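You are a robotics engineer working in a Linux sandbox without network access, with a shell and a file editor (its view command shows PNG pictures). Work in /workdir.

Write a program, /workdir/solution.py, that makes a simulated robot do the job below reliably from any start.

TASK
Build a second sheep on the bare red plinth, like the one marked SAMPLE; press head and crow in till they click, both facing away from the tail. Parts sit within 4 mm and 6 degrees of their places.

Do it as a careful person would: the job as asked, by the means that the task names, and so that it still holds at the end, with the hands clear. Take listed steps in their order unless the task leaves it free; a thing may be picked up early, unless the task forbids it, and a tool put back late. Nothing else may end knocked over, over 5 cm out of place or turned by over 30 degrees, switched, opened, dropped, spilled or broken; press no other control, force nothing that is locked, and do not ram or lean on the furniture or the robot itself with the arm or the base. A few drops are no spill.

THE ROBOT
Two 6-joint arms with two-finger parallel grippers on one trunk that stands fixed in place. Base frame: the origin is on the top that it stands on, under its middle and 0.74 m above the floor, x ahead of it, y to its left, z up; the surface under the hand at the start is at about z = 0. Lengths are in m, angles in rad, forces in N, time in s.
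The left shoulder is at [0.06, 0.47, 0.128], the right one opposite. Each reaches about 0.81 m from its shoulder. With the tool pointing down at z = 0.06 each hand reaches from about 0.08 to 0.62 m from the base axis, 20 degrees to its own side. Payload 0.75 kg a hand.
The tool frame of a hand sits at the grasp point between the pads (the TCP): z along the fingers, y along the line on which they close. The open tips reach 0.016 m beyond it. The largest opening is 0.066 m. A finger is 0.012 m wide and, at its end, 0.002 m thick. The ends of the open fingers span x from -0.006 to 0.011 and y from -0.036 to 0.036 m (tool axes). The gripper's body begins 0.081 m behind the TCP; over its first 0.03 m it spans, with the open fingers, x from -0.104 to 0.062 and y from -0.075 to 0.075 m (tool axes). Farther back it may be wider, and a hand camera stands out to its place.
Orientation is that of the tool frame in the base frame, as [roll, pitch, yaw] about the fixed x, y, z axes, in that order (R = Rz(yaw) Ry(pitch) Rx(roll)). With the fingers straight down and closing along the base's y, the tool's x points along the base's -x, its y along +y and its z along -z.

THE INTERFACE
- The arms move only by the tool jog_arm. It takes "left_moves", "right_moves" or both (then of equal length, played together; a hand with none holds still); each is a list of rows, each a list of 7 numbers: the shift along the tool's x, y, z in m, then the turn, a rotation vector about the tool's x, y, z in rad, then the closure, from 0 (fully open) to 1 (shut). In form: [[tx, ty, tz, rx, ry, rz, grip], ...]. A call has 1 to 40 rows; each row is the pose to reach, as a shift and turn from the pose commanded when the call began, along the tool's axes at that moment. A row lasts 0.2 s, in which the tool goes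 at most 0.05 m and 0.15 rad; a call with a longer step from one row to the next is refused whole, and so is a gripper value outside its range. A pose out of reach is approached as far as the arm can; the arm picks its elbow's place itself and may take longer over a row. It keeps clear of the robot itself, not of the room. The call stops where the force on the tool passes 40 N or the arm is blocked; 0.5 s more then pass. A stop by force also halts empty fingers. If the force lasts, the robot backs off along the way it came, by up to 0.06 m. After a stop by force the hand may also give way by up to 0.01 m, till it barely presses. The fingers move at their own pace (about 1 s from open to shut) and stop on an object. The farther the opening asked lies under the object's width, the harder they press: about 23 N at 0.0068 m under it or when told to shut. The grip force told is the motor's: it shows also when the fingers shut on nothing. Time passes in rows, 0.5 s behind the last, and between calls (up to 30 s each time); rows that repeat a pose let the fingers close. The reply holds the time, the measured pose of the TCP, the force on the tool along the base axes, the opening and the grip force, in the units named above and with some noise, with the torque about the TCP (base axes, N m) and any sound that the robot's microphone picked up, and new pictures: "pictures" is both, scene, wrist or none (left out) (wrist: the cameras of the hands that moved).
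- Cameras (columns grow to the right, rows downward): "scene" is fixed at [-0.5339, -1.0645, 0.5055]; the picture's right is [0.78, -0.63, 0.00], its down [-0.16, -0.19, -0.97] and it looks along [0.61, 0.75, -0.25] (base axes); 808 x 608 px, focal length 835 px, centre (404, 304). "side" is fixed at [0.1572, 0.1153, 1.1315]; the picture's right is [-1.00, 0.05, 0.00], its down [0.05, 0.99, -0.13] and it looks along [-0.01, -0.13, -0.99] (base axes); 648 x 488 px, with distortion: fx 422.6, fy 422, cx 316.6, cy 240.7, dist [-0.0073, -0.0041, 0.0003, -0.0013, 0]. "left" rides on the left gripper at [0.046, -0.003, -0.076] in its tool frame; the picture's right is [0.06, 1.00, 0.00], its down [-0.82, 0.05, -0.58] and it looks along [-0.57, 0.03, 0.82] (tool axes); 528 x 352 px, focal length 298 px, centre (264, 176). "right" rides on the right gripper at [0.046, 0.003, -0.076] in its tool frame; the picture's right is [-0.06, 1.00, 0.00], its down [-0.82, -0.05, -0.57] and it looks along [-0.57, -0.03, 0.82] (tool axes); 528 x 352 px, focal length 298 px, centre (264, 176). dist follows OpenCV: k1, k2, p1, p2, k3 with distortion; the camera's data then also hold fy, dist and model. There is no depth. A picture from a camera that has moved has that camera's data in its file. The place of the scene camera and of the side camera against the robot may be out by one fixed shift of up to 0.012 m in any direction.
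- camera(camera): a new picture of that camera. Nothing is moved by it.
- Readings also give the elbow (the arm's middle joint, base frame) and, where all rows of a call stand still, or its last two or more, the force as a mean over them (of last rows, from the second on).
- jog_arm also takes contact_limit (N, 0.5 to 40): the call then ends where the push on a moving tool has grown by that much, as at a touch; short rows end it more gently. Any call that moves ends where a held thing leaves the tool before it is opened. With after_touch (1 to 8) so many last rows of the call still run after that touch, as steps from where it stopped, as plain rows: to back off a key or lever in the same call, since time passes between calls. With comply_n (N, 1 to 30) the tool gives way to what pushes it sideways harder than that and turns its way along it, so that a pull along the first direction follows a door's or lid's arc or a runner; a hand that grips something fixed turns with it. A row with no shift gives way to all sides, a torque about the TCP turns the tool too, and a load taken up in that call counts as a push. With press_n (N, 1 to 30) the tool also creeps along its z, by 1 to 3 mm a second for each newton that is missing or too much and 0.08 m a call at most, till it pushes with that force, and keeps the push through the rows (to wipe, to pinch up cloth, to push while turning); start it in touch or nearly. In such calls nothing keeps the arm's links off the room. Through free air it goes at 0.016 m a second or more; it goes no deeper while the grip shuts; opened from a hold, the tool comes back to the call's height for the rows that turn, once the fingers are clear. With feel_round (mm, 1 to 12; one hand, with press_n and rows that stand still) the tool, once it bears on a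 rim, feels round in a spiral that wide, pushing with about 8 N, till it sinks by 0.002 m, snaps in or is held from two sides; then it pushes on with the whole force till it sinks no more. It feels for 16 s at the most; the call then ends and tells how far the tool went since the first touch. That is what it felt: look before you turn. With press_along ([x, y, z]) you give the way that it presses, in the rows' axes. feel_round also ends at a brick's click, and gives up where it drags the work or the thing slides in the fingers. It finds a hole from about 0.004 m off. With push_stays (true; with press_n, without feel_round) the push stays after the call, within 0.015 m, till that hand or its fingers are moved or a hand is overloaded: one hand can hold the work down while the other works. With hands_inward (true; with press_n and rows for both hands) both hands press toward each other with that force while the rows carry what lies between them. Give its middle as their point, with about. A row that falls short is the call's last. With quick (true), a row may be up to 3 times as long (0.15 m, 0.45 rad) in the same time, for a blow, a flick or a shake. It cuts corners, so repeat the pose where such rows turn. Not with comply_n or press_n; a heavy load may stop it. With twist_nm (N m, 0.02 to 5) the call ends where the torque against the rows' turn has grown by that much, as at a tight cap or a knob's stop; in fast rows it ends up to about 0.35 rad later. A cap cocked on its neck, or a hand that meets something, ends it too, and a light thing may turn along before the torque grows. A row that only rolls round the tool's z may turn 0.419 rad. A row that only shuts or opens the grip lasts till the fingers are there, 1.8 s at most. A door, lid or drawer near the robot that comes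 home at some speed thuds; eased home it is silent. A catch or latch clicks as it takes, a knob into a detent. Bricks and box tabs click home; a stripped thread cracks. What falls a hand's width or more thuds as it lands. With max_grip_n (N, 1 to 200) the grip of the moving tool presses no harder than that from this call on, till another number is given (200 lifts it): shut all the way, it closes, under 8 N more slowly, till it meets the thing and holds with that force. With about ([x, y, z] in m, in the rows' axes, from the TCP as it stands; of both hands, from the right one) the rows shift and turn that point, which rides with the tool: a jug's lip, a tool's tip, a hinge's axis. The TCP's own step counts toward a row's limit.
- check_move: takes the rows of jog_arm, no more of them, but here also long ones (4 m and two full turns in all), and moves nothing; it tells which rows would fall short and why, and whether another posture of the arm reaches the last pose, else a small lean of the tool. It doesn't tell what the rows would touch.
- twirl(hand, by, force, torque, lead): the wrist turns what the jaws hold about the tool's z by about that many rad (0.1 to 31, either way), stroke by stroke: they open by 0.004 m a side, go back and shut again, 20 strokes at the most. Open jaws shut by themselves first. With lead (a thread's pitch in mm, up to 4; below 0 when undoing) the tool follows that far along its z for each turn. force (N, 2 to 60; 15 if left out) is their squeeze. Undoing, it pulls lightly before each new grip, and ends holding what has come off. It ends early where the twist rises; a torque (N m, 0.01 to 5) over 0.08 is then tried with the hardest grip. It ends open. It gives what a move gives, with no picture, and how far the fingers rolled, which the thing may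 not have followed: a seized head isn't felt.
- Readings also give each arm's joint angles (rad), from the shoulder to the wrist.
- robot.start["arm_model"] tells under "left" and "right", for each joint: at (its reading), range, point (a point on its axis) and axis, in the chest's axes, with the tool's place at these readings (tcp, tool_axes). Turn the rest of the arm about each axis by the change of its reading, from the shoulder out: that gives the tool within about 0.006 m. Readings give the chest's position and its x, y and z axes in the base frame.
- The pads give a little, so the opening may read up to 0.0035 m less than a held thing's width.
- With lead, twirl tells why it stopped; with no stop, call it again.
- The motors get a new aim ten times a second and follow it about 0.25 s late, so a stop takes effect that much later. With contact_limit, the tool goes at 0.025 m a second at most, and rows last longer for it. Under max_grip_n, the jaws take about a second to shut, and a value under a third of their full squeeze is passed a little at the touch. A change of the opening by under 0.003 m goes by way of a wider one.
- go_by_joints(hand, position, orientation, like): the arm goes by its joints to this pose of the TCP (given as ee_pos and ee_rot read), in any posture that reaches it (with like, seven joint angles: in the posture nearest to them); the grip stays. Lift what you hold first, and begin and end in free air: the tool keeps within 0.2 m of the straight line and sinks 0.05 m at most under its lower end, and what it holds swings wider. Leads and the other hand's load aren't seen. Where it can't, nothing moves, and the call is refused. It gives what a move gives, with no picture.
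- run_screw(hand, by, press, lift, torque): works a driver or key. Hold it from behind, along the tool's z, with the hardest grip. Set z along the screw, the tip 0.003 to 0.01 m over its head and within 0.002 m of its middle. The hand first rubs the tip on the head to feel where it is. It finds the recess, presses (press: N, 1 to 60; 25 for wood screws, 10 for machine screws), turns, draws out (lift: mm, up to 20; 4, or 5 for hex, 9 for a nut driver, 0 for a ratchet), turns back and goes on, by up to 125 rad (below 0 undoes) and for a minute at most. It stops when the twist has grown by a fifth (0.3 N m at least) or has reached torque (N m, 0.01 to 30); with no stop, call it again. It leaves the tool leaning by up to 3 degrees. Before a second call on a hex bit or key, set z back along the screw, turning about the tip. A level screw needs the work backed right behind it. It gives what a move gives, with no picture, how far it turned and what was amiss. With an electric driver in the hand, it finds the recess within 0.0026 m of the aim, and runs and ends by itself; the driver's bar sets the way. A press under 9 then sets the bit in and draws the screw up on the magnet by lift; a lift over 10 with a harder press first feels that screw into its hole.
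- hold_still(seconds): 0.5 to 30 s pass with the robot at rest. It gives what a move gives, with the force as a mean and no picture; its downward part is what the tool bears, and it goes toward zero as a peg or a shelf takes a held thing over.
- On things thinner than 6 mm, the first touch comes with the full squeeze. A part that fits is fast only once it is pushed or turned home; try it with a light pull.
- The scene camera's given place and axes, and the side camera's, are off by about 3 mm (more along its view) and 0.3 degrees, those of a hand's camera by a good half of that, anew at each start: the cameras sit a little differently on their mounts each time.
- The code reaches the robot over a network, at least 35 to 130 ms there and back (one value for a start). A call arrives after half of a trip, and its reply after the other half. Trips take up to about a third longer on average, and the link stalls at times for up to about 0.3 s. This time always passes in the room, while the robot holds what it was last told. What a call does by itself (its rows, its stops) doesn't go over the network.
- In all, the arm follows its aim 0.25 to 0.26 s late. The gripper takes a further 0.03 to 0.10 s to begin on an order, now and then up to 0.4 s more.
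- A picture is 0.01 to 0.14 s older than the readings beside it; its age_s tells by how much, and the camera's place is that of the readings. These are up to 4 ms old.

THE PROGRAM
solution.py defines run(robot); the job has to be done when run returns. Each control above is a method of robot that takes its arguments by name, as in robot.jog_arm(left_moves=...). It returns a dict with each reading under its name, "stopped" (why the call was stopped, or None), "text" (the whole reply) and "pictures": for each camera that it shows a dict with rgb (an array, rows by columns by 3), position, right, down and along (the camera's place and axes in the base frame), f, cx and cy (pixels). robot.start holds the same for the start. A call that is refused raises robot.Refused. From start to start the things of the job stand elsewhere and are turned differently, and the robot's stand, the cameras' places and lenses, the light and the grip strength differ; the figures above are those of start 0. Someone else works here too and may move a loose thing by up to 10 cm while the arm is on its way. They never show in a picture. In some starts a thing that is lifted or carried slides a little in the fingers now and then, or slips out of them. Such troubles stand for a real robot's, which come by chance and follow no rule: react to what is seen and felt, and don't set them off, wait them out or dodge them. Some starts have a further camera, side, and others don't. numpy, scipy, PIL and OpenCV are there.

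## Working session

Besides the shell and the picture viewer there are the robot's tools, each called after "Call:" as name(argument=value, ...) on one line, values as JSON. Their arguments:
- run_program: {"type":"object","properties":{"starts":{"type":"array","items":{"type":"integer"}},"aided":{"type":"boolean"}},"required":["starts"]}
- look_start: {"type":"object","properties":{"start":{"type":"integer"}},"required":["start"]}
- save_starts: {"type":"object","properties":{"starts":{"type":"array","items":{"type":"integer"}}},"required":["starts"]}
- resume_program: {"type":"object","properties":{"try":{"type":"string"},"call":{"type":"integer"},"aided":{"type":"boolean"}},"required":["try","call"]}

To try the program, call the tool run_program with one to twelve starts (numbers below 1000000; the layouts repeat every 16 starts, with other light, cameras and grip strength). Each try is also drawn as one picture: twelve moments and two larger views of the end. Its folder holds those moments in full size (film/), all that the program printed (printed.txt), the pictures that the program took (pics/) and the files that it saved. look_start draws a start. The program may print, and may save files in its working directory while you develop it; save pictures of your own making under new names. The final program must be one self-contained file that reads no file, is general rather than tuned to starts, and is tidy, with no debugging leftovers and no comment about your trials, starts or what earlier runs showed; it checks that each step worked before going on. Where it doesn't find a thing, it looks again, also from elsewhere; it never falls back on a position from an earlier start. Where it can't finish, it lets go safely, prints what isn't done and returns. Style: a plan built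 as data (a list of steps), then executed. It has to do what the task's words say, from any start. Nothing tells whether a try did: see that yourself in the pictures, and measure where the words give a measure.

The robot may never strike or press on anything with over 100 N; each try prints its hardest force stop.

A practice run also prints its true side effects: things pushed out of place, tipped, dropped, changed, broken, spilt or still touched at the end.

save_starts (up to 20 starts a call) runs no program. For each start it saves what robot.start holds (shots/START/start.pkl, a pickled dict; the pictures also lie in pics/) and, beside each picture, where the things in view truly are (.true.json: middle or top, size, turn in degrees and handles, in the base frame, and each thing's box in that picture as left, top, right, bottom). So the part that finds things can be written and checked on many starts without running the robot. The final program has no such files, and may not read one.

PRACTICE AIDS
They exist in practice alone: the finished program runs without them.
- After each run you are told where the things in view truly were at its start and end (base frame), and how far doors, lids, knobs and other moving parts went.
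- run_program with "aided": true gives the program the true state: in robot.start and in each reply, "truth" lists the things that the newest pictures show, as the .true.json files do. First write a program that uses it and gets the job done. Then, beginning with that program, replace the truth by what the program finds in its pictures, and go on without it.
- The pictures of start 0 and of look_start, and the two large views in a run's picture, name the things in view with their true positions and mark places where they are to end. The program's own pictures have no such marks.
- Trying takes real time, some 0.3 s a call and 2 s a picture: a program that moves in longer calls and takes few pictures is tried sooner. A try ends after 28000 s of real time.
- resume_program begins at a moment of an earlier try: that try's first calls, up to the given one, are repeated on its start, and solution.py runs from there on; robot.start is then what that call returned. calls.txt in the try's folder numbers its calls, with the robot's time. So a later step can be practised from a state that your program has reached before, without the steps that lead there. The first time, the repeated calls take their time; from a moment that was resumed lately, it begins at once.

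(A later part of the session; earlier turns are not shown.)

```bash
cd /workdir; wc -l src/*.py; cat src/i_builder.py
```

```text
  109 src/a_geometry.py
  104 src/b_shapes.py
   89 src/c_things.py
  315 src/d_vision.py
  240 src/e_arm.py
  318 src/f_world.py
  148 src/g_space.py
  187 src/h_grips.py
  496 src/i_builder.py
   61 src/j_plan.py
 2067 total


# ------------------------------------------------------------------ skills

SURVEY = {"left": [(0.30, 0.30), (0.48, 0.22), (0.42, 0.0), (0.17, 0.05), (0.30, -0.12)],
          "right": [(0.32, -0.28), (0.44, -0.17), (0.17, -0.14)]}
SEARCH = list(itertools.product((0.14, 0.33, 0.52), (-0.28, -0.1, 0.08, 0.26, 0.42)))
SAFE_HEIGHT = 0.265


@dataclass(frozen=True)
class Joint:
    """How a kind of part goes into its place; lengths are in mm."""
    sunk: float     # the length of the overlap of pin and hole
    proud: float    # how far over its seat the part stays until it clicks
    let_go: float   # the height over its seat at which it is let go
    slack: float    # how far over its seat a part without a click may seem to be
    room: float     # the height over its seat at which the fingers must still be free
    aside: float    # how far aside it waits, so that the camera sees past it
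    push: float     # the force, in N, with which it may be urged into its hole
    top: tuple      # where to press it


JOINTS = {"leg": Joint(LEG_DEPTH, 0, -1, 5, 0, 14, 14, (0, 0, LEG_LENGTH)),
          "body": Joint(15, 0, -1, 2.5, 0, 75, 11, (4, 0, BODY_TOP)),
          "head": Joint(PEG_LENGTH, 5.5, 5.5, 0, 6, 0, 11, (0, 0, 48)),
          "crow": Joint(PEG_LENGTH, 1.5, 6, 0, 8, 0, 11, (-0.5, 0, 39.2))}
TOUCH = 8           # N, as read with the joints' friction
TURNING_HEIGHT = 7  # mm over the seat, so that the peg can't click while it turns
PROBES = [(0, 0), (0, 0), (1.5, 0), (-1.5, 0), (0, 1.5), (0, -1.5), (3, 0), (-3, 0)]


def in_hole(part):
    misfit = part.misfit
    square = angle(misfit[:3, 2], UP) < 10 * DEG and (part.name != "body" or abs(misfit[1, 0]) < 0.15)
    return square and norm(misfit[:2, 3]) < 4 * MM and abs(misfit[2, 3]) < (JOINTS[part.name].sunk - 2) * MM


def faces_ahead(part):
    return abs(heading(part.misfit)) < (6 if part.home else 3) * DEG and not cocked(part.pose)


def lodge(part):
    """Take a part to be in its hole as it stands; the body fits either way round."""
    part.put(part.pose, part.host)
    if part.name == "body" and part.misfit[0, 0] < 0:
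        part.seat = part.seat @ pose(rz(np.pi))


def settle(part, clicked=False):
    """Take a part to have sunk into its hole as far as it goes, at the turn that it has."""
    lodge(part)
    proud = JOINTS[part.name].proud
    part.T = part.seat @ pose(rz(heading(part.misfit)), UP * (0 if clicked else proud) * MM)
    part.home = clicked and proud > 0


class Builder:
    def __init__(self, robot):
        self.left, self.right = self.arms = [Arm(robot, "left"), Arm(robot, "right")]
        self.world = World(self.arms)
        self.active, self.lifted, self.clear = None, False, False
        self.ready, self.misses = set(), Counter()

    # ---- moving

    def travel(self, arm, q):
        if self.active not in (None, arm):
            self.park(self.active)
        self.active, self.clear = arm, False
        with arm.trying(q):
            arm.follow(Space(self.world, arm).route(arm.aim, q))

    def park(self, arm):
        arm.follow(Space(self.world, arm).route(arm.aim, arm.joints(PARKING[arm.hand])))

    def lift_arms(self):
        for arm in (self.right, self.left):
            arm.sync()
            arm.open()
            T, shoulder = arm.tool, SHOULDERS[arm.hand]
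            if arm is self.right and T[1, 3] > -0.2:
                T[:2, 3] = shoulder[:2] + 0.42 * unit(T[:2, 3] - shoulder[:2])
            T[2, 3] = max(T[2, 3], 0.31)
            arm.slide(T, 0.04)
        self.right.follow([self.right.joints(PARKING["right"])])
        self.active, self.lifted = self.left, True

    def clear_hands(self):
        for arm in self.arms:
            self.park(arm)
        self.active, self.clear = None, True

    # ---- looking

    def snap(self, arm):
        view = arm.snap()
        if arm.grey is None:
            arm.grey = view.grey
        if arm.mount_support < 0.7 and view.gap > 60 and arm.load is None:
            arm.fit_mount(view)
        arm.mask_fingers(view)
        self.world.calibration.refresh(view)
        return view

    def look(self, points, distance, arms=None, spared=(), **options):
        """A view of some points by the hand that gets the best one; None if no hand gets any."""
        choices = []
        for arm in arms or self.arms:
            cost, q = Space(self.world, arm).viewpoint(np.array(points, float), distance, spared, **options)
            choices.append((cost + 2 * (arm.load is not None) + 0.5 * (arm is not self.active), q, arm))
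        _, q, arm = min(choices, key=lambda choice: choice[0])
        if q is None:
            return None
        self.travel(arm, q)
        view = self.snap(arm)
        self.world.notice(view)
        return view

    def spot(self, thing, view, **options):
        """Search a view for a thing whose place is not known. A small one stays lost till it is seen closely."""
        fit = view and self.world.search(thing, [view], **options)
        if fit:
            self.world.accept(thing, fit)
            thing.lost = bool(thing.rests)
        return bool(fit)

    def survey(self):
        for arm in self.arms:
            for x, y in SURVEY[arm.hand]:
                missing = [thing for thing in self.world.loose if thing.T is None]
                if arm is self.left or missing:
                    view = self.look([(x, y, 0)], 0.4, [arm], lowest=SAFE_HEIGHT)
                    for thing in missing:
                        self.spot(thing, view)
        for thing in self.world.loose:
            if thing.T is None and not thing.rests:
                self.locate(thing)

    def sweep(self, thing):
        """Views in which to look for a thing: from two sides where it was, then all over the bench."""
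        places, lines = list(SEARCH), []
        if thing.T is not None:
            last = thing.middle[:2]
            places = [last, last] + sorted(places, key=lambda place: norm(place - last))
        known = all(t.T is not None and not t.lost for t in (self.world.sample, self.world.lantern, self.world.plinth))
        for place in places:
            scatter = self.world.rng.normal(size=2) * 0.02
            view = self.look([(*place + scatter, 0.01)], 0.3 if known else 0.4, spared=[thing], apart_from=lines[-1:],
                             lowest=0.15 if known else SAFE_HEIGHT)
            if view:
                lines.append(view.line)
                yield view

    def locate(self, thing):
        if not any(self.spot(thing, view) for view in self.sweep(thing)):
            raise Setback(f"the {thing.name} can't be found")

    def find(self, thing):
        """Close views of a small thing that lies about; every likely blot is looked at closely."""
        refuted = []
        if thing.T is not None and (views := self.inspect(thing)):
            return views
        for view in self.sweep(thing):
            if self.spot(thing, view, where=around(refuted, 0.03, False), least=0.33):
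                if views := self.inspect(thing):
                    return views
                refuted.append(thing.T[:3, 3])
        raise Setback(f"the {thing.name} can't be found")

    def inspect(self, thing):
        """Two close views from different sides, if they show the thing and not another small one."""
        world, views, near = self.world, [], around([thing.middle], 0.07)
        points = apply(thing.pose, thing.shape.skin(0.008)[0])
        for _ in range(2):
            view = self.look(points, 0.17 + thing.shape.radius / 2, [views[0].arm] if views else None, [thing],
                             apart_from=[view.line for view in views])
            views += [view] if view else []
        thing.lost = True
        fit = views and world.search(thing, views, near, 0.47)
        if not fit:
            return []
        for rival in world.parts if fit.support < 0.75 else ():
            if rival.rests and rival.shape is not thing.shape and (rival.T is None or rival.lost):
                other = world.search(rival, views, around([fit.T[:3, 3]], 0.035), fit.support)
                if other and other.merit > fit.merit:
                    world.accept(rival, other)
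                    return []
        world.accept(thing, fit)
        return views

    def track(self, thing, views, degrees=3, millimetres=4):
        """Bring a thing's place up to date; if the last view should show it, it must be about where it was."""
        if self.world.in_sight(thing, views[-1]) < (20 if thing.host else 40):
            return
        fit = self.world.refit(thing, views, degrees, millimetres, starts=8)
        if fit.support < 0.45:
            while thing.home and thing.on is thing.host:
                thing = thing.on
            thing.lost = True
            raise Setback(f"the {thing.name} is not where it was")
        self.world.accept(thing, fit)

    def examine(self, thing, view):
        """See how a part sits on its host. One that needs no click is home if it lies in its seat."""
        joint = JOINTS[thing.name]
        self.track(thing.host, [view])
        self.track(thing, [view], 6, 2.5)
        if not in_hole(thing):
            thing.lost = True
            raise Setback(f"the {thing.name} is not in its hole")
        if not joint.proud and thing.misfit[2, 3] < joint.slack * MM and not cocked(thing.pose):
            thing.T, thing.home = thing.seat, True

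    # ---- handling

    def grasp(self, arm, thing, grip, views=()):
        arm.open()
        arm.held_by, arm.clicked = grip, False
        self.travel(arm, arm.joints(thing.pose @ grip.T @ shift(z=-STANDOFF)))
        view = self.snap(arm)
        if thing.on is None:
            self.track(thing, [*views, view])
        else:
            self.track(thing.on, [view])
        T = thing.pose @ grip.T
        with arm.trying(arm.joints(T)):
            if crowding(Space(self.world, arm, floor=floor_under(thing)), way_in(T, grip, 0), -2.5 * MM) == np.inf:
                raise Setback(f"no room for the fingers at the {thing.name}")
            arm.open(grip.opening)
            arm.slide(T @ shift(z=-0.008))
            miss = arm.arrive(T, -T[:3, 2])
            self.track(thing, [self.snap(arm)], 3, 1.5)
            if norm(apply(arm.tool, PAD) - apply(thing.pose @ grip.T, PAD)) > 1.5 * MM:
                miss = arm.arrive(thing.pose @ grip.T, -T[:3, 2])
            if norm(miss) > 6 * MM:
                raise Setback(f"the fingers did not get to the {thing.name}")
            arm.relax()
            arm.set_grip(1)
            if not -4 < arm.gap - grip.width < 1.5:
                raise Setback(f"the fingers shut to {arm.gap:.0f} mm on the {thing.name}")
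        thing.put(thing.pose, arm)
        thing.T, arm.load = centred(thing.T, grip), thing

    def pick_up(self, arm, thing, grip, views=()):
        self.grasp(arm, thing, grip, views)
        arm.slide(shift(z=0.04) @ arm.target)
        self.check_load(arm, self.snap(arm), 3 if thing.name == "leg" else 7)

    def check_load(self, arm, view, degrees=4, carried=True):
        """See that the load is still held, and how it lies in the fingers; tells if that could be seen."""
        world, thing = self.world, arm.load
        if not arm.holds:
            raise Setback(f"the {thing.name} slipped out")
        view.free = world.unclaimed(thing, view, ["hole"], 9)
        fit = world.refit(thing, [view], degrees, 2.5, starts=8)
        if carried and fit.support < 0.72:
            slid = max(world.search_hand(thing, view), key=lambda fit: fit.merit)
            fit = slid if slid.support > fit.support + 0.06 else fit
        if fit.support > 0.4:
            world.accept(thing, fit)
        return fit.support > 0.4

    def over(self, arm, place, height):
        """The tool pose that holds the load so many mm over a place."""
        return shift(*place[:3, 2] * height * MM) @ place @ inv(arm.load.T)

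    def lower(self, arm, T, goal, push=TOUCH):
        """Lower the tool to goal mm over the pose T, or till it sticks against a push; tells where it got."""
        def height(tool):
            return (tool[2, 3] - T[2, 3]) / MM

        while height(arm.tool) > goal + 0.5 and height(arm.tool) - height(arm.target) < 1.3 * push:
            before = height(arm.tool)
            arm.slide(shift(z=(height(arm.target) - 2) * MM) @ T, 0.004)
            if before - height(arm.tool) < 0.8 and arm.force[2] > push:
                break
        return height(arm.tool)

    def release(self, arm, host):
        """Take the pressure off, let go and draw back."""
        thing, arm.load = arm.load, None
        thing.put(thing.pose, host)
        try:
            arm.relax()
            arm.open(arm.held_by.opening)
            arm.slide(arm.target @ shift(z=-STANDOFF))
            arm.open()
        finally:
            if host:
                settle(thing, arm.clicked)

    def put_down(self, arm):
        """Lay the load on a free spot of the bench, if possible in a way in which it rests."""
        thing = arm.load
        spots = free_spots(self.world, thing)
        spots += [(T, cost + 5) for T, cost in free_spots(self.world, thing, [DOWN @ thing.T[:3, :3]])]
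        for enough in (-1 * MM, -5 * MM):
            goal = best_goal(self.world, arm, thing, arm.held_by, thing.T, spots, enough)[1]
            if goal is not None:
                break
        else:
            raise Setback(f"no place to put the {thing.name} down")
        self.travel(arm, arm.joints(shift(z=0.04) @ goal @ inv(thing.T)))
        self.check_load(arm, self.snap(arm))
        T = goal @ inv(thing.T)
        arm.slide(shift(z=0.006) @ T)
        self.lower(arm, T, -6)
        self.release(arm, None)
        thing.rests = RESTS[thing.name]

    def empty_hands(self, keep=None):
        for arm in self.arms:
            if arm.load not in (None, keep):
                self.put_down(arm)

    def seats(self, thing):
        """The goals for a part on its host: a round pin goes in at any turn, and can be turned later."""
        turns = {"leg": [(a, 0) for a in range(0, 360, 15)], "body": [(0, 0), (180, 0)]}.get(
            thing.name, [(a, 0.8 * (a != 0) + abs(a) / 450) for a in range(-165, 166, 15)])
        lifted = self.world.place(thing) @ shift(z=JOINTS[thing.name].room * MM)
        return [(lifted @ pose(rz(a * DEG)), cost) for a, cost in turns]

    def fitting_grip(self, thing):
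        return best_grip(self.world, thing, list(fitting_grips(thing.name, thing.pose)), self.seats(thing))

    def move_aside(self, thing, views):
        """Lay a part in the open, if need be with a grip that brushes past its neighbours; tells if there is one."""
        grips, spots = list(carrying_grips(thing.name, thing.pose)), free_spots(self.world, thing)
        for enough in (1 * MM, -1.5 * MM):
            _, arm, grip = best_grip(self.world, thing, grips, spots, enough)
            if arm:
                self.pick_up(arm, thing, grip, views)
                self.put_down(arm)
                return True
        return False

    def lay_ready(self, thing):
        """See that head or crow can be taken once the sheep stands; if not, move it now."""
        self.empty_hands()
        views = self.find(thing)
        with self.world.foreseeing(thing):
            cost = self.fitting_grip(thing)[0]
        if cost < 2.5 or not self.move_aside(thing, views):
            self.ready.add(thing)

    def fetch(self, thing):
        """Take a part so that it can go into its place; if it lies badly for that, move it first."""
        views = self.find(thing) if thing.rests and thing.on is None else []
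        if thing.name == "leg" and thing.pose[2, 2] < -0.1:
            thing.put(thing.pose @ pose(rx(np.pi), UP * LEG_LENGTH * MM))
        if views and in_hole(thing):
            lodge(thing)
            return None
        _, arm, grip = self.fitting_grip(thing)
        if arm:
            self.pick_up(arm, thing, grip, views)
        elif not self.move_aside(thing, views):
            raise Setback(f"no grip on the {thing.name}")
        return arm

    def fit(self, thing):
        """Put a part into its place, short of any click."""
        world, joint, host = self.world, JOINTS[thing.name], thing.host
        looks = [(22, host)] if thing is world.body else [(75, world.plinth), (22, host)]
        self.empty_hands(keep=thing)
        arm = thing.on if isinstance(thing.on, Arm) else self.fetch(thing)
        if arm is None:
            return
        goal = best_goal(world, arm, thing, arm.held_by, thing.T, self.seats(thing), -1.5 * MM)[1]
        if goal is None:
            self.put_down(arm)
            return
        seat, held = inv(host.pose) @ goal @ shift(z=-joint.room * MM), thing.T
        for height, seen in looks:
            spots = [self.over(arm, host.pose @ seat, joint.sunk + height) @ shift(y=side * joint.aside * MM)
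                     for side in (1, -1)]
            space = Space(world, arm)
            self.travel(arm, arm.joints(max(spots, key=lambda T: space.reaches(T, arm.gap, 8 * MM, laden=True))))
            view = self.snap(arm)
            self.track(seen, [view], 3, 6 if seen is world.plinth else 3)
            in_view = self.check_load(arm, view)
            if angle(held[:3, 2], thing.T[:3, 2]) > 8 * DEG:
                raise Setback(f"the {thing.name} swung in the fingers")
        if not in_view:
            self.put_down(arm)
            raise Setback(f"the {thing.name} can't be made out in the fingers")
        self.thread(arm, seat)
        self.release(arm, host)
        view = thing is world.body and self.look(apply(thing.pose, BODY.skin(0.015)[0]), 0.19, [arm], [thing])
        self.examine(thing, view or self.snap(arm))

    def thread(self, arm, seat):
        """Line the load up over its hole and lower it in."""
        thing, joint, host = arm.load, JOINTS[arm.load.name], arm.load.host
        probe = np.array(PROBES[self.misses[thing] % len(PROBES)]) * MM
        seat, tip = shift(*probe) @ seat, UP * thing.shape.low[2]
        for height in (18, 11):
            arm.slide(self.over(arm, host.pose @ seat, joint.sunk + height))
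        arm.arrive(self.over(arm, host.pose @ seat, joint.sunk + 3.5), UP, apply(thing.T, tip))
        T = self.over(arm, host.pose @ seat, 0)
        if self.lower(arm, T, joint.sunk - 6, joint.push) > joint.sunk - 4:
            self.misses[thing] += 1
            raise Setback(f"the {thing.name} did not enter its hole")
        self.lower(arm, T, joint.let_go)

    def face(self, thing):
        """Turn head or crow in its socket to face away from the tail, or a part of the way."""
        if thing.home:
            raise Setback(f"the {thing.name} is fast")
        arm, grip, goal = best_turn(self.world, thing, TURNING_HEIGHT * MM)
        self.grasp(arm, thing, grip)
        arm.heave(0.004 - thing.misfit[2, 3])
        self.check_load(arm, self.snap(arm), 3, carried=False)
        seat, yaw, height = thing.host.pose @ thing.seat, heading(thing.misfit), TURNING_HEIGHT
        for a in np.linspace(yaw, goal, int(abs(yaw - goal) / 0.3) + 2):
            if not arm.clicked:
                arm.slide(self.over(arm, seat @ pose(rz(a)), height), 0.004)
                height += 0.5 * (TURNING_HEIGHT - thing.misfit[2, 3] / MM)
        self.lower(arm, self.over(arm, seat @ pose(rz(heading(thing.misfit))), 0), JOINTS[thing.name].let_go)
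        self.release(arm, thing.host)
        self.examine(thing, self.snap(arm))

    def press(self, thing):
        """Press a part home with the fingertips; where it is far off, the hand leans back toward its shoulder."""
        world, joint, options = self.world, JOINTS[thing.name], []
        for arm, a, lean in itertools.product(self.arms, range(0, 360, 90), (0, 10, 20, 30)):
            if thing is not world.crow or a % 180:
                across = thing.pose[:3, :3].T @ unit(np.cross(thing.middle - SHOULDERS[arm.hand], UP))
                tips = pinch(joint.top, turn(across * lean * DEG) @ rz(a * DEG)) @ shift(z=PAD[2] - FINGERTIP)
                T = shift(z=0.005) @ thing.pose @ tips
                cost = arm.reluctance + lean / 10 + max(effort(arm, arm.joints(shift(z=z) @ T)) for z in (0, 0.03))
                options.append((cost + crowding(Space(world, arm), [(T, 4), (shift(z=0.03) @ T, WIDE)]), arm, tips))
        cost, arm, tips = min(options, key=lambda option: option[0])
        if cost == np.inf:
            raise Setback(f"no way to press the {thing.name}")
        self.travel(arm, arm.joints(shift(z=0.035) @ thing.pose @ tips))
        self.examine(thing, self.snap(arm))
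        if thing.home or joint.proud and not faces_ahead(thing):
            return
        T, drift, arm.clicked = thing.pose @ tips, np.zeros(3), False
        arm.open(4)
        arm.slide(shift(z=0.012) @ T)
        arm.arrive(shift(z=0.004) @ T, UP)
        most = min(arm.force[2] + (30 if joint.proud else 15), 35)
        for depth in np.arange(0, 46, 2) * MM:
            arm.slide(shift(*drift - depth * UP) @ T, 0.004)
            drift[:2] -= 0.8 * (apply(arm.tool, PAD) - apply(T, PAD))[:2]
            if arm.clicked or arm.force[2] > most:
                break
        settle(thing, arm.clicked)
        arm.slide(shift(z=0.035) @ T)
        arm.open()
        if not thing.home:
            self.examine(thing, self.snap(arm))
        if not thing.home:
            raise Setback(f"the {thing.name} did not go home")

    def back_off(self, arm):
        """Get the hand into free air, upward or backward, and make its commanded pose known."""
        space = Space(self.world, arm)
        for _ in range(3):
            if space.clearance(arm.q) < 0.008:
                if arm.load is None and arm.held_by and 6 < arm.gap < arm.held_by.opening:
                    arm.open(arm.held_by.opening)
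                ways = [UP] if arm.load else [UP, -arm.tool[:3, 2]]
                way = max(ways, key=lambda way: sum(
                    space.reaches(shift(*way * far) @ arm.tool, arm.gap) for far in (0.01, 0.02, 0.03)))
                arm.slide(shift(*way * 0.03) @ arm.tool)
        if not arm.synced:
            arm.sync()

    def recover(self):
        """After a setback: draw back, and look again for whatever is lost."""
        arm, world = self.active, self.world
        if arm is None:
            return
        if arm.load and not arm.holds:
            thing, arm.load = arm.load, None
            thing.put(shift(z=-thing.bottom) @ thing.pose)
            thing.lost = True
        self.back_off(arm)
        if arm.load is None:
            arm.open()
        for thing in world.loose + world.legs:
            if thing.lost and thing.host and thing.T is not None:
                thing.put(thing.pose)
                thing.rests, thing.lost = RESTS[thing.name], True
            elif thing.lost:
                self.locate(thing)

    def give_up(self):
        """Put down what is held and clear the hands, as far as that can be done."""
        for act in (self.recover, self.empty_hands, self.clear_hands):
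            with contextlib.suppress(Setback):
                act()
```

```bash
cd /workdir; cat src/f_world.py; cat src/j_plan.py
```

```text
# ------------------------------------------------------------- calibration

CAMERA_DOUBT = spread(0.15, np.array([0.6, 0.6, 1.2]))


class Calibration:
    """A Kalman filter for the joints' reading errors and the places of upright landmarks."""

    def __init__(self, arms, landmarks):
        self.slots = {arm: np.arange(7) + 7 * k for k, arm in enumerate(arms)}
        self.slots.update({thing: np.arange(3) + 7 * len(arms) + 3 * k for k, thing in enumerate(landmarks)})
        sigmas = [0.5, 0.8, 0.8, 2.5, 2.5, 2.5, 0.05] * len(arms)
        self.P = np.diag(np.r_[np.array(sigmas) * DEG, np.ones(3 * len(landmarks))] ** 2)
        self.x, self.placed = np.zeros(len(self.P)), set()

    def camera(self, view, x):
        return view.arm.tool_at(view.q, x[self.slots[view.arm]]) @ view.arm.mount

    def slopes(self, function, x, slots):
        J, base = np.zeros((6, len(x))), function(x)
        for k in slots:
            J[:, k] = between(base, function(x + 1e-5 * np.eye(len(x))[k])) / 1e-5
        return J

    def refresh(self, view):
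        """Give a view the best present pose of its camera, and that pose's covariance."""
        J = self.slopes(lambda x: self.camera(view, x), self.x, self.slots[view.arm])
        view.T, view.doubt = self.camera(view, self.x), CAMERA_DOUBT + J @ self.P @ J.T

    def learn(self, thing, sighting):
        view, mine = sighting.view, self.slots[thing]
        A = carry(sighting.T)
        K = np.linalg.inv(sighting.H + np.linalg.inv(A @ CAMERA_DOUBT @ A.T))
        H, g = sighting.H - sighting.H @ K @ sighting.H, sighting.g - sighting.H @ K @ sighting.g
        best = np.linalg.solve(H + 1e-2 * np.eye(6), g)

        def expected(x):
            return inv(self.camera(view, x)) @ pose(rz(x[mine[2]]), (*x[mine[:2]], 0))

        for moved in [False] * (thing in self.placed) + [True]:
            start, P = self.x.copy(), self.P.copy()
            if moved:
                T = view.T @ sighting.T
                start[mine], P[mine], P[:, mine] = (*T[:2, 3], heading(T)), 0, 0
                P[mine, mine] = 1
            x, prior = start, np.linalg.inv(P)
            for _ in range(3):
                J = self.slopes(expected, x, [*mine, *self.slots[view.arm]])
                miss = best - between(sighting.T, expected(x))
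                x = x + np.linalg.solve(prior + J.T @ H @ J, prior @ (start - x) + J.T @ H @ miss)
            miss = best - between(sighting.T, expected(x))
            if miss @ H @ miss + (x - start) @ prior @ (x - start) < 20:
                self.x, self.P = x, np.linalg.inv(prior + J.T @ H @ J)
                self.placed.add(thing)
                view.arm.errors = x[self.slots[view.arm]]
                self.refresh(view)
                return


# ------------------------------------------------------------------- world

@dataclass(eq=False)
class Thing:
    """T is in the base frame, or in that of the thing or arm that it is on.

    A thing with rests can lie in any way, most likely in one of those; the others stand upright.
    A part belongs at a seat on its host, and is home once it is known to be fast there.
    """
    name: str
    shape: Shape
    colour: str
    mark: str
    rests: tuple = ()
    symmetry: int = 1
    T: np.ndarray = None
    on: object = None
    host: object = None
    seat: np.ndarray = None
    home: bool = False
    sighting: Sighting = None
    lost: bool = False

    @property
    def pose(self):
        if self.on is None:
            return self.T
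        return (self.on.tool if isinstance(self.on, Arm) else self.on.pose) @ self.T

    def put(self, T, on=None):
        self.on, self.sighting, self.lost, self.home = on, None, False, False
        self.T = T if on is None else inv(on.tool if isinstance(on, Arm) else on.pose) @ T

    def fixed_to(self, other):
        return self is other or self.home and self.on.fixed_to(other)

    @property
    def misfit(self):
        """Its pose in the frame of its seat."""
        return inv(self.host.pose @ self.seat) @ self.pose

    @property
    def middle(self):
        return apply(self.pose, self.shape.middle)

    @property
    def bottom(self):
        return apply(self.pose, self.shape.points)[:, 2].min()


def lying(up):
    """An orientation in which the given axis of a thing points up."""
    up = unit(np.array(up, float))
    return turn(unit(np.cross(up, UP)) * angle(up, UP))


def around(centres, radius, inside=True):
    """A test for places: are they within a radius of one of the centres, or of none?"""
    return lambda places: inside == (norm(places[:, None, :2] - np.reshape(centres, (-1, 3))[:, :2]) < radius).any(1)


RESTS = {"head": tuple(lying((-0.382, side * 0.839, 0.388)) for side in (-1, 1)),
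         "crow": tuple(lying((0.125, side * 0.991, 0.035)) for side in (-1, 1)),
         "leg": (rx(np.pi / 2),),
         "body": tuple(rx(k * np.pi / 2) for k in range(4))}


class World:
    """What is known of the things on the bench."""

    def __init__(self, arms):
        self.rack = Thing("rack", RACK, "wood", "black", symmetry=4)
        self.block = Thing("block", BLOCK, "wood", "hole", symmetry=2)
        self.sample = Thing("sample", SAMPLE, "red", "black")
        self.plinth = Thing("plinth", PLINTH, "red", "hole", symmetry=2)
        self.lantern = Thing("lantern", LANTERN, "black", "black")
        self.body = Thing("body", BODY, "wool", "hole", host=self.plinth, seat=BODY_SEAT)
        self.head, self.crow = (Thing(name, shape, "black", "black", RESTS[name], host=self.body, seat=socket(name))
                                for name, shape in (("head", HEAD), ("crow", CROW)))
        self.legs = [Thing("leg", LEG, "black", "black", T=shift(x * MM, y * MM, RACK_FLOOR * MM), on=self.rack,
                           home=True, host=self.plinth, seat=leg_seat(k)) for k, (x, y) in enumerate(RACK_HOLES)]
        self.trunk = Thing("trunk", TRUNK, "other", "other", T=shift())
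        self.fittings = Thing("fittings", FITTINGS, "other", "other")
        self.loose = [self.rack, self.sample, self.plinth, self.block, self.body, self.lantern, self.head, self.crow]
        self.parts = [*self.legs, self.body, self.head, self.crow]
        self.arms, self.foreseen = arms, []
        self.calibration = Calibration(arms, [self.rack, self.sample, self.plinth, self.block])
        self.corner, self.rng = np.array([0.65, 0.55]), np.random.default_rng(0)

    @property
    def things(self):
        def known(thing):
            return thing.T is not None and (not isinstance(thing.on, Thing) or known(thing.on))
        return list(filter(known, [*self.loose, *self.legs, self.trunk, self.fittings, *self.foreseen]))

    def place(self, part):
        """The pose that a part has, or will have, in its seat."""
        host = part.host
        return (host.pose if host.host in (None, host.on) else self.place(host)) @ part.seat

    @contextlib.contextmanager
    def foreseeing(self, part):
        """Count on the parts that go in before a part, as if they were in their places already."""
        earlier = [other for other in self.parts[:self.parts.index(part)] if other.on is not other.host]
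        self.foreseen = [replace(other, T=self.place(other), on=None) for other in earlier]
        try:
            yield
        finally:
            self.foreseen = []

    def whole(self, thing):
        """The shape of a thing with all that is fixed to it."""
        fixed = [solid.moved(inv(thing.pose) @ part.pose if thing.T is not None else part.T)
                 for part in self.parts if part is not thing and part.fixed_to(thing) for solid in part.shape.solids]
        return Shape(thing.shape.solids + fixed) if fixed else thing.shape

    def others(self, thing, view):
        """The things that may hide a thing in a view."""
        return [(other.shape, other.pose) for other in self.things if not other.fixed_to(thing) and not other.lost
                and not (isinstance(other.on, Arm) and other.on is not view.arm)]

    def unclaimed(self, thing, view, colours, border):
        """The part of a view in which no other thing shows one of the colours."""
        taken = np.zeros_like(view.free)
        for shape, T in self.others(thing, view):
            for solid in shape.solids:
                if solid.colour in colours:
                    view.paint(taken, solid, inv(view.T) @ T, 1)
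        return view.free * (1 - cv2.dilate(taken, np.ones((border, border), np.uint8)))

    def on_bench(self, places):
        within = ((places[:, :2] > (0.03, -0.45)) & (places[:, :2] < self.corner + 0.03)).all(1)
        return within & around(list(SHOULDERS.values()), 0.115, False)(places)

    def floor_at(self, places):
        """The height of the flat top under each place."""
        floor = np.zeros(len(places))
        for thing in (self.block, self.rack, self.plinth):
            if thing.T is not None:
                over = (np.abs(apply(inv(thing.pose), places)[:, :2]) < thing.shape.high[:2]).all(1)
                floor[over] = thing.shape.high[2]
        return floor

    def convincing(self, thing, fit, least):
        samples, mark = (45, thing.colour) if thing.rests else (110, thing.mark)
        return fit.support > least and fit.matched() > samples * least and fit.share(mark) > 0.8 * least

    def accept(self, thing, fit):
        """Take a fit as the thing's place. What a new calibration shifts is shifted with it."""
        for sighting in fit.sightings:
            if thing in self.calibration.slots and sighting.matches.sum() > 40:
                self.calibration.learn(thing, sighting)
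        last = fit.sightings[-1]
        while thing.home:
            thing, last = thing.on, replace(last, T=last.T @ inv(thing.T))
        thing.put(last.view.T @ last.T, thing.on)
        if thing.on is None:
            thing.sighting = last
        for other in self.loose + self.legs:
            if other.sighting:
                self.calibration.refresh(other.sighting.view)
                other.T = other.sighting.view.T @ other.sighting.T
        if self.rack.T is not None:
            self.fittings.T = shift(*self.rack.T[:2, 3])
            self.corner = self.rack.T[:2, 3] + WALLS

    def in_sight(self, thing, view):
        """How many contour samples of a thing a view should show."""
        back = inv(view.T)
        others = [(shape, back @ P) for shape, P in self.others(thing, view)]
        return len(contour(self.whole(thing), back @ thing.pose, view, others).points)

    def prior(self, thing, T, degrees, millimetres):
        """A pose and its covariance, given how a thing can turn and slide on what bears it."""
        if isinstance(thing.on, Arm):
            A = carry(shift(*-PAD) @ thing.T)
            creep = max(0.8, millimetres - 3)
            pinched = A @ spread(np.array([0.25, 1, 0.25]) * degrees, np.array([creep, 0.4, creep])) @ A.T
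            slide, spin = np.r_[0, 0, 0, T[2, :3] * millimetres * MM], np.r_[UP * degrees * DEG, 0, 0, 0]
            return T, pinched + np.outer(slide, slide) + np.outer(spin, spin)
        if thing.home or thing.on is None and not thing.rests:
            height = (inv(self.plinth.pose) @ T)[2, 3] if thing.home else 0
            return upright(T, height), level_spread(T, (0.02, 0.02, degrees), (millimetres, millimetres, 0.1))
        if thing.on and not cocked(T):
            misfit = inv(self.place(thing)) @ T
            T = self.place(thing) @ pose(rz(heading(misfit)), UP * misfit[2, 3])
            return T, level_spread(T, (1.5, 1.5, degrees), (0.7, 0.7, millimetres))
        return T, level_spread(T, (degrees / 2, degrees / 2, degrees), (millimetres, millimetres, millimetres / 2))

    def refit(self, thing, views, degrees=4, millimetres=8, T=None, starts=1):
        """Fit a thing near where it is thought to be; a poor fit is begun again from poses round about."""
        for view in views:
            self.calibration.refresh(view)
            if thing.on and not thing.home:
                view.doubt = spread(0.05, 0.3)
        T, doubt = self.prior(thing, thing.pose if T is None else T, degrees, millimetres)
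        shape, others, best = self.whole(thing), self.others(thing, views[-1]), None
        for start in range(starts):
            first = nudge(T, np.linalg.cholesky(doubt) @ self.rng.normal(size=6) * 1.3) if start else T
            fit = fit_pose(shape, T, views, doubt, (12, 8, 6, 4, 3, 2, 2), others, first)
            if best is None or fit.support > best.support + 0.02:
                best = fit
            if best.support > 0.78:
                break
        return best

    def search(self, thing, views, where=None, least=0.45):
        """The best fit of a thing in the views, at the places that pass the test where; None if none convinces."""
        masks = []
        for view in views:
            self.calibration.refresh(view)
            masks.append(self.unclaimed(thing, view, (thing.colour, "other"), 5))
            masks[-1][[0, -1]], masks[-1][:, [0, -1]] = 0, 0
        count = 6000 if thing.rests else 1500
        known = 0.0 if thing.T is None else heading(thing.T)
        orientations = turn((known + self.rng.uniform(-np.pi, np.pi, (count, 1)) / thing.symmetry) * UP)
        if thing.rests:
            tumbles = Rotation.random(count // 2, random_state=self.rng).as_matrix()
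            orientations = orientations @ np.concatenate([self.rng.choice(thing.rests, count // 2), tumbles])

        def allowed(places):
            return self.on_bench(places) & (where(places) if where else True)

        shape, floor_at = self.whole(thing), self.floor_at if thing.rests else None
        places = propose(shape, thing.colour, views[-1], masks[-1], orientations, floor_at, self.rng)
        kept = np.nonzero(allowed(places))[0]
        freedom, count = ((1, 1, 1, 1, 1, 0.7), 6) if thing.rests else ((0, 0, 1, 1, 1, 0), 3)
        guesses = [thing.pose] if thing.T is not None else []
        guesses += sift(shape, orientations[kept], places[kept], views, masks, freedom, count, self.rng)
        fits = [self.refit(thing, views, 24 if thing.rests else 10, 10, T) for T in guesses]
        if fits and thing is self.body:
            best = max(fits, key=lambda fit: fit.merit).T
            fits += [self.refit(thing, views, 5, 3, best @ flip) for flip in BODY_FLIPS[:3 if thing.rests else 1]]
        fits = [fit for fit in fits if self.convincing(thing, fit, least) and allowed(fit.T[None, :3, 3])[0]]
        return max(fits, key=lambda fit: fit.merit, default=None)

    def search_hand(self, thing, view):
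        """Fits of a thing that may have slid, swung or rolled between the fingers."""
        tool, mask, noise = thing.on.tool, view.free.copy(), self.rng.normal(size=(3, 6000, 3))
        mask[[0, -1]], mask[:, [0, -1]] = 0, 0
        swings = turn(noise[0] * (4, 25, 4) * DEG)
        Rs = tool[:3, :3] @ swings @ thing.T[:3, :3] @ turn(noise[1] * UP * 20 * DEG)
        ps = apply(tool, PAD + swings @ (thing.T[:3, 3] - PAD) + noise[2] * (4, 1, 6) * MM)
        guesses = sift(thing.shape, Rs, ps, [view], [mask], (0.5, 0.5, 0.5, 0.2, 0.2, 0.2), 6, self.rng)
        return [self.refit(thing, [view], 12, 7, T, starts=3) for T in [thing.pose, *guesses]]

    def notice(self, view):
        """Bring the upright things in a view up to date, and with them the calibration."""
        for thing in self.loose:
            self.calibration.refresh(view)
            if thing.T is None or thing.lost or thing.rests or thing.on or self.in_sight(thing, view) < 60:
                continue
            fit = self.refit(thing, [view])
            if fit.support < 0.65:
                fit = self.search(thing, [view], around([thing.middle], 0.13))
            if fit and fit.support > 0.55:
                self.accept(thing, fit)


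# -------------------------------------------------------------------- plan

@dataclass(frozen=True)
class Step:
    """A step is worked on till it is done; one that isn't needed is passed over after its attempts."""
    text: str
    act: object
    done: object
    attempts: int = 10
    needed: bool = True


def plan_for(builder):
    world = builder.world

    def steps_for(part, name):
        yield Step(f"put {name} in place", lambda: builder.fit(part), lambda: part.on is part.host)
        if part.name in SOCKETS:
            yield Step(f"turn {name} away from the tail", lambda: builder.face(part), lambda: faces_ahead(part))
        yield Step(f"press {name} home", lambda: builder.press(part), lambda: part.home)

    def ready_step(part):
        return Step(f"lay the {part.name} ready", lambda: builder.lay_ready(part), lambda: part in builder.ready,
                    attempts=4, needed=False)

    names = ["leg 1", "leg 2", "leg 3", "leg 4", "the body", "the head", "the crow"]
    return [Step("lift the arms", builder.lift_arms, lambda: builder.lifted),
            Step("find the things", builder.survey, lambda: all(t.T is not None or t.rests for t in world.loose)),
            ready_step(world.head),
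            ready_step(world.crow),
            *[step for part, name in zip(world.parts, names) for step in steps_for(part, name)],
            Step("clear the hands", builder.clear_hands, lambda: builder.clear)]


def execute(builder, plan):
    """Work on the first step that isn't done, till all are done or a needed one has used up its attempts."""
    tried, upset = Counter(), False
    while step := next((s for s in plan if not s.done() and (s.needed or tried[s] < s.attempts)), None):
        tried[step] += 1
        if tried[step] > step.attempts:
            builder.give_up()
            print("Not done:", "; ".join(s.text for s in plan[plan.index(step):-1] or [step]))
            return
        try:
            if upset:
                builder.recover()
                tried[step] -= 1
            else:
                step.act()
            upset = False
        except Setback as setback:
            print(f"{step.text}: {setback}")
            upset = True
    print("The second sheep is built.")


def run(robot):
    builder = Builder(robot)
    execute(builder, plan_for(builder))
```

```bash
cd /workdir; cat runs/024_start79/trace.txt | cut -c1-200 | tail -90; cat ex/rp.py
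```

```text
c254 sits head [-0.2 -0.2  6.3][ -0.1  -0.5 -45.1] home=False
c254 --- 10 turn the head away from the tail (call 254)
c257 body s=0.78/29 m=0.00 [-0.   0.  -0.6] [ 0.1  0.6 -1.1]
c261 head s=0.86/181 m=0.85 [0.2 0.5 0.2] [-0.4 -0.4  0.5]
c263 grasped head gap 24.1
c264 head* s=0.88/144 m=0.88 [-0.9 -0.1  1. ] [ 0.1 -0.6  0.1]
c270 lower goal 5.5 got 6.6 F[ 12. -13.   9.]
c275 body s=0.77/27 m=0.00 [-0.   0.   1.9] [-0.7 -0.5  0.1]
c275 head s=0.85/116 m=0.82 [-0.2 -0.4 -2.6] [-0.2  0.3  0.7]
c275 sits head [-0.2  0.3  6.2][-0.2 -0.4 -3.2] home=False
c275 --- 11 turn the head away from the tail (call 275)
c278 body s=0.81/30 m=0.00 [ 0.  -0.   0.3] [-0.1  0.2 -0. ]
c283 head s=0.89/184 m=0.86 [-0.1 -0.  -0.3] [ 0.2 -0.4  0.5]
c286 grasped head gap 24.1
c287 head* s=0.90/148 m=0.89 [-0.   0.  -0.2] [0.1 0.1 0.3]
c291 lower goal 5.5 got 6.8 F[ 13. -13.   9.]
c296 body s=0.81/27 m=0.00 [-0.  -0.   0.3] [ 0.1 -0.2  0. ]
c296 head s=0.85/112 m=0.83 [-0.1  0.  -0.7] [-0.4  0.2  0.9]
c296 sits head [-0.4  0.2  6.4][-0.1  0.  -1. ] home=False
c296 --- 12 press the head home (call 296)
c298 body s=0.82/36 m=0.00 [ 0.  -0.  -0.5] [ 0.3  0.2 -0. ]
c298 head s=0.86/108 m=0.83 [-0.3 -0.   0.4] [ 0.1  0.  -0.3]
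c298 sits head [-0.3  0.3  6.1][-0.4  0.  -0.6] home=False
c310 heard: snap
c312 --- 13 put the crow in place (call 312)
c316 search crow s=0.76/187 m=0.75 at [ 184. -168.   10.] tilt 89
c316 grip crow 1.5s right cost 1.60 w16/30 at [-0. -1.  2.] slope 75 tilt 14
c320 crow s=0.76/285 m=0.75 [0.6 0.  0.4] [ 0.5  1.8 -0.1]
c325 crow s=0.75/156 m=0.73 [0.1 0.2 0.5] [ 0.6 -0.3  0.2]
c327 grasped crow gap 14.9
c329 crow* s=0.77/145 m=0.79 [-0.   0.6  1.1] [ 0.  -0.2  0. ]
c331 plinth s=0.38/67 m=0.64 [ 0.  -0.1 -0.7] [-1.1 -2.   1.8]
c331 PRINT put the crow in place: the plinth is not where it was
c331 --- 14 recover (call 331)
c334 search plinth s=0.90/244 m=0.60 at [373. 106.  20.] tilt 0
c334 --- 15 put the crow in place (call 334)
c337 plinth s=0.36/67 m=0.65 [ 0.1 -0.1  0.6] [-1.6 -2.   3. ]
c337 PRINT put the crow in place: the plinth is not where it was
c337 --- 16 recover (call 337)
c340 search plinth s=0.89/245 m=0.58 at [373. 106.  20.] tilt 0
c340 --- 17 put the crow in place (call 340)
c343 plinth s=0.35/65 m=0.65 [ 0.1 -0.   0.4] [-1.4 -1.6  2.7]
c343 PRINT put the crow in place: the plinth is not where it was
c343 --- 18 recover (call 343)
c346 search block -
c346 search plinth s=0.90/199 m=0.65 at [371. 106.  20.] tilt 0
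c346 --- 19 put the crow in place (call 346)
c349 plinth s=0.36/67 m=0.65 [0.  0.1 0.6] [-1.2 -2.7  3. ]
c349 PRINT put the crow in place: the plinth is not where it was
c349 --- 20 recover (call 349)
c352 search plinth s=0.89/215 m=0.65 at [372. 106.  20.] tilt 0
c352 --- 21 put the crow in place (call 352)
c355 plinth s=0.35/69 m=0.65 [ 0.2 -0.1 -0.1] [-0.5 -1.6  3.2]
c355 PRINT put the crow in place: the plinth is not where it was
c355 --- 22 recover (call 355)
c358 search block -
c358 search plinth s=0.90/199 m=0.61 at [372. 106.  20.] tilt 0
c358 --- 23 put the crow in place (call 358)
c361 plinth s=0.36/64 m=0.64 [0.1 0.1 0.6] [-1.5 -1.8  2.9]
c361 PRINT put the crow in place: the plinth is not where it was
c361 --- 24 recover (call 361)
c364 search sample s=0.61/67 m=0.60 at [585. -21.  97.] tilt 0
c364 search plinth s=0.92/226 m=0.55 at [371. 105.  20.] tilt 0
c364 --- 25 put the crow in place (call 364)
c367 plinth s=0.36/64 m=0.64 [0.2 0.1 0.2] [-0.  -1.1  2.3]
c367 PRINT put the crow in place: the plinth is not where it was
c367 --- 26 recover (call 367)
c370 search plinth s=0.90/231 m=0.67 at [373. 105.  20.] tilt 0
c370 --- 27 put the crow in place (call 370)
c373 plinth s=0.35/65 m=0.65 [ 0.1 -0.1  0.3] [-1.  -1.4  2.5]
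c373 PRINT put the crow in place: the plinth is not where it was
c373 --- 28 recover (call 373)
c376 search sample s=0.64/75 m=0.50 at [585. -20.  97.] tilt 0
c376 search plinth s=0.92/223 m=0.53 at [371. 105.  20.] tilt 0
c376 --- 29 put the crow in place (call 376)
c379 plinth s=0.35/66 m=0.69 [0.2 0.1 0.1] [-0.4 -1.6  2.5]
c379 PRINT put the crow in place: the plinth is not where it was
c379 --- 30 recover (call 379)
c382 search plinth s=0.89/195 m=0.63 at [373. 105.  20.] tilt 0
c382 --- 31 put the crow in place (call 382)
c385 plinth s=0.39/63 m=0.63 [0.1 0.1 0.3] [-2.1 -1.4  2.7]
c385 PRINT put the crow in place: the plinth is not where it was
c385 --- 32 recover (call 385)
c388 search block -
c388 search plinth s=0.90/200 m=0.61 at [373. 105.  20.] tilt 0
c391 crow* s=0.84/155 m=0.85 [-7.6 -0.   3.7] [-0.4 -2.4 -2.6]
c398 lower goal -6 got -3.0 F[ 0. -1.  9.]
c404 PRINT Not done: put the crow in place; turn the crow away from the tail; press the crow home
c404 --- 33 end (call 404)
c406 VERDICT l[ 31 -13 60] l[-30 -12 60] l[31 11 60] l[-31 13 60] b[ 5 0 115]y-179t0 h[-45 0 162]y-1t0 c[231 14 8]y130t87
# rp.py RUN first_call last_call [max pictures]: replays a run with the present code and draws the fits between the calls
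from lib import *
import io,contextlib,os
if os.path.exists('/workdir/v/a.png'): os.remove('/workdir/v/a.png')
exec(open('/workdir/ex/dev.py').read())
run_,lo,hi=sys.argv[1],int(sys.argv[2]),int(sys.argv[3]); R=DEV['robot']=Replayer(load(run_)); ims=[]; last={}
def sheet_of(v):
    if id(v) not in last:
        last[id(v)]=len(ims); im=(255*np.clip(v.rgb*.6,0,1)**.7).astype(np.uint8)[:,:,::-1].copy(); ims.append(im); KEEP.append(v)
        cv2.putText(im,f'c{R.i}',(3,345),0,.5,(255,255,0),1)
    return ims[last[id(v)]]
def show(W,thing,f):
    if not lo<=R.i<=hi: return
    for s in f.sightings:
        v=s.view
        if s is not f.sightings[-1] and (id(v) not in last or (id(v),thing.name) in last): continue
        im=sheet_of(v); last[id(v),thing.name]=1; e=contour(W.whole(thing),s.T,v,[(o,inv(v.T)@P) for o,P in W.others(thing,v)])
        if len(e.points):
            o,w=find_edges(v,e,2)
            for u,a,b in zip(e.pixels,o,w): cv2.circle(im,tuple(np.rint(u*8).astype(int)),6,(0,255,0) if b>.3 and abs(a)<1.3 else (0,0,255),-1,cv2.LINE_AA,3)
KEEP=[]; _a=World.accept; _tr=Builder.track
def acc(W,t,f): show(W,t,f); _a(W,t,f)
World.accept=acc
def tr(B,t,views,*a,**k):
    try: return _tr(B,t,views,*a,**k)
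    except Setback: show(B.world,t,B.world.refit(t,views,*(a or (3,4)))); raise
Builder.track=tr
def _sn(v,B,arm):
    if R.i>hi: raise SystemExit
    if lo<=R.i: sheet_of(v)
wrap_(Builder,'snap',_sn)
C=pickle.load(open(f'/workdir/runs/{run_}/checks.pkl','rb')); base=C[0][0]
k=max(i for i in C if C[i][0]-base<=lo)
B=thaw(C[k][2],R); R.i=C[k][0]-base; R.arms=B.arms; R.last=B.left.reply
try:
    with contextlib.redirect_stdout(io.StringIO()):
        if C[k][1]=='recover': B.recover()
        execute(B,plan_for(B))
except SystemExit: pass
except Exception as e: traceback.print_exc(limit=-3)
DEV['robot']=None
print('\n'.join(t for t in TRACE if lo<=int(t.split()[0][1:])<=hi))
n=int(sys.argv[4]) if len(sys.argv)>4 else 9
if ims: sheet(ims[-n:],min(3,len(ims[-n:])),'/workdir/v/a.png')
```

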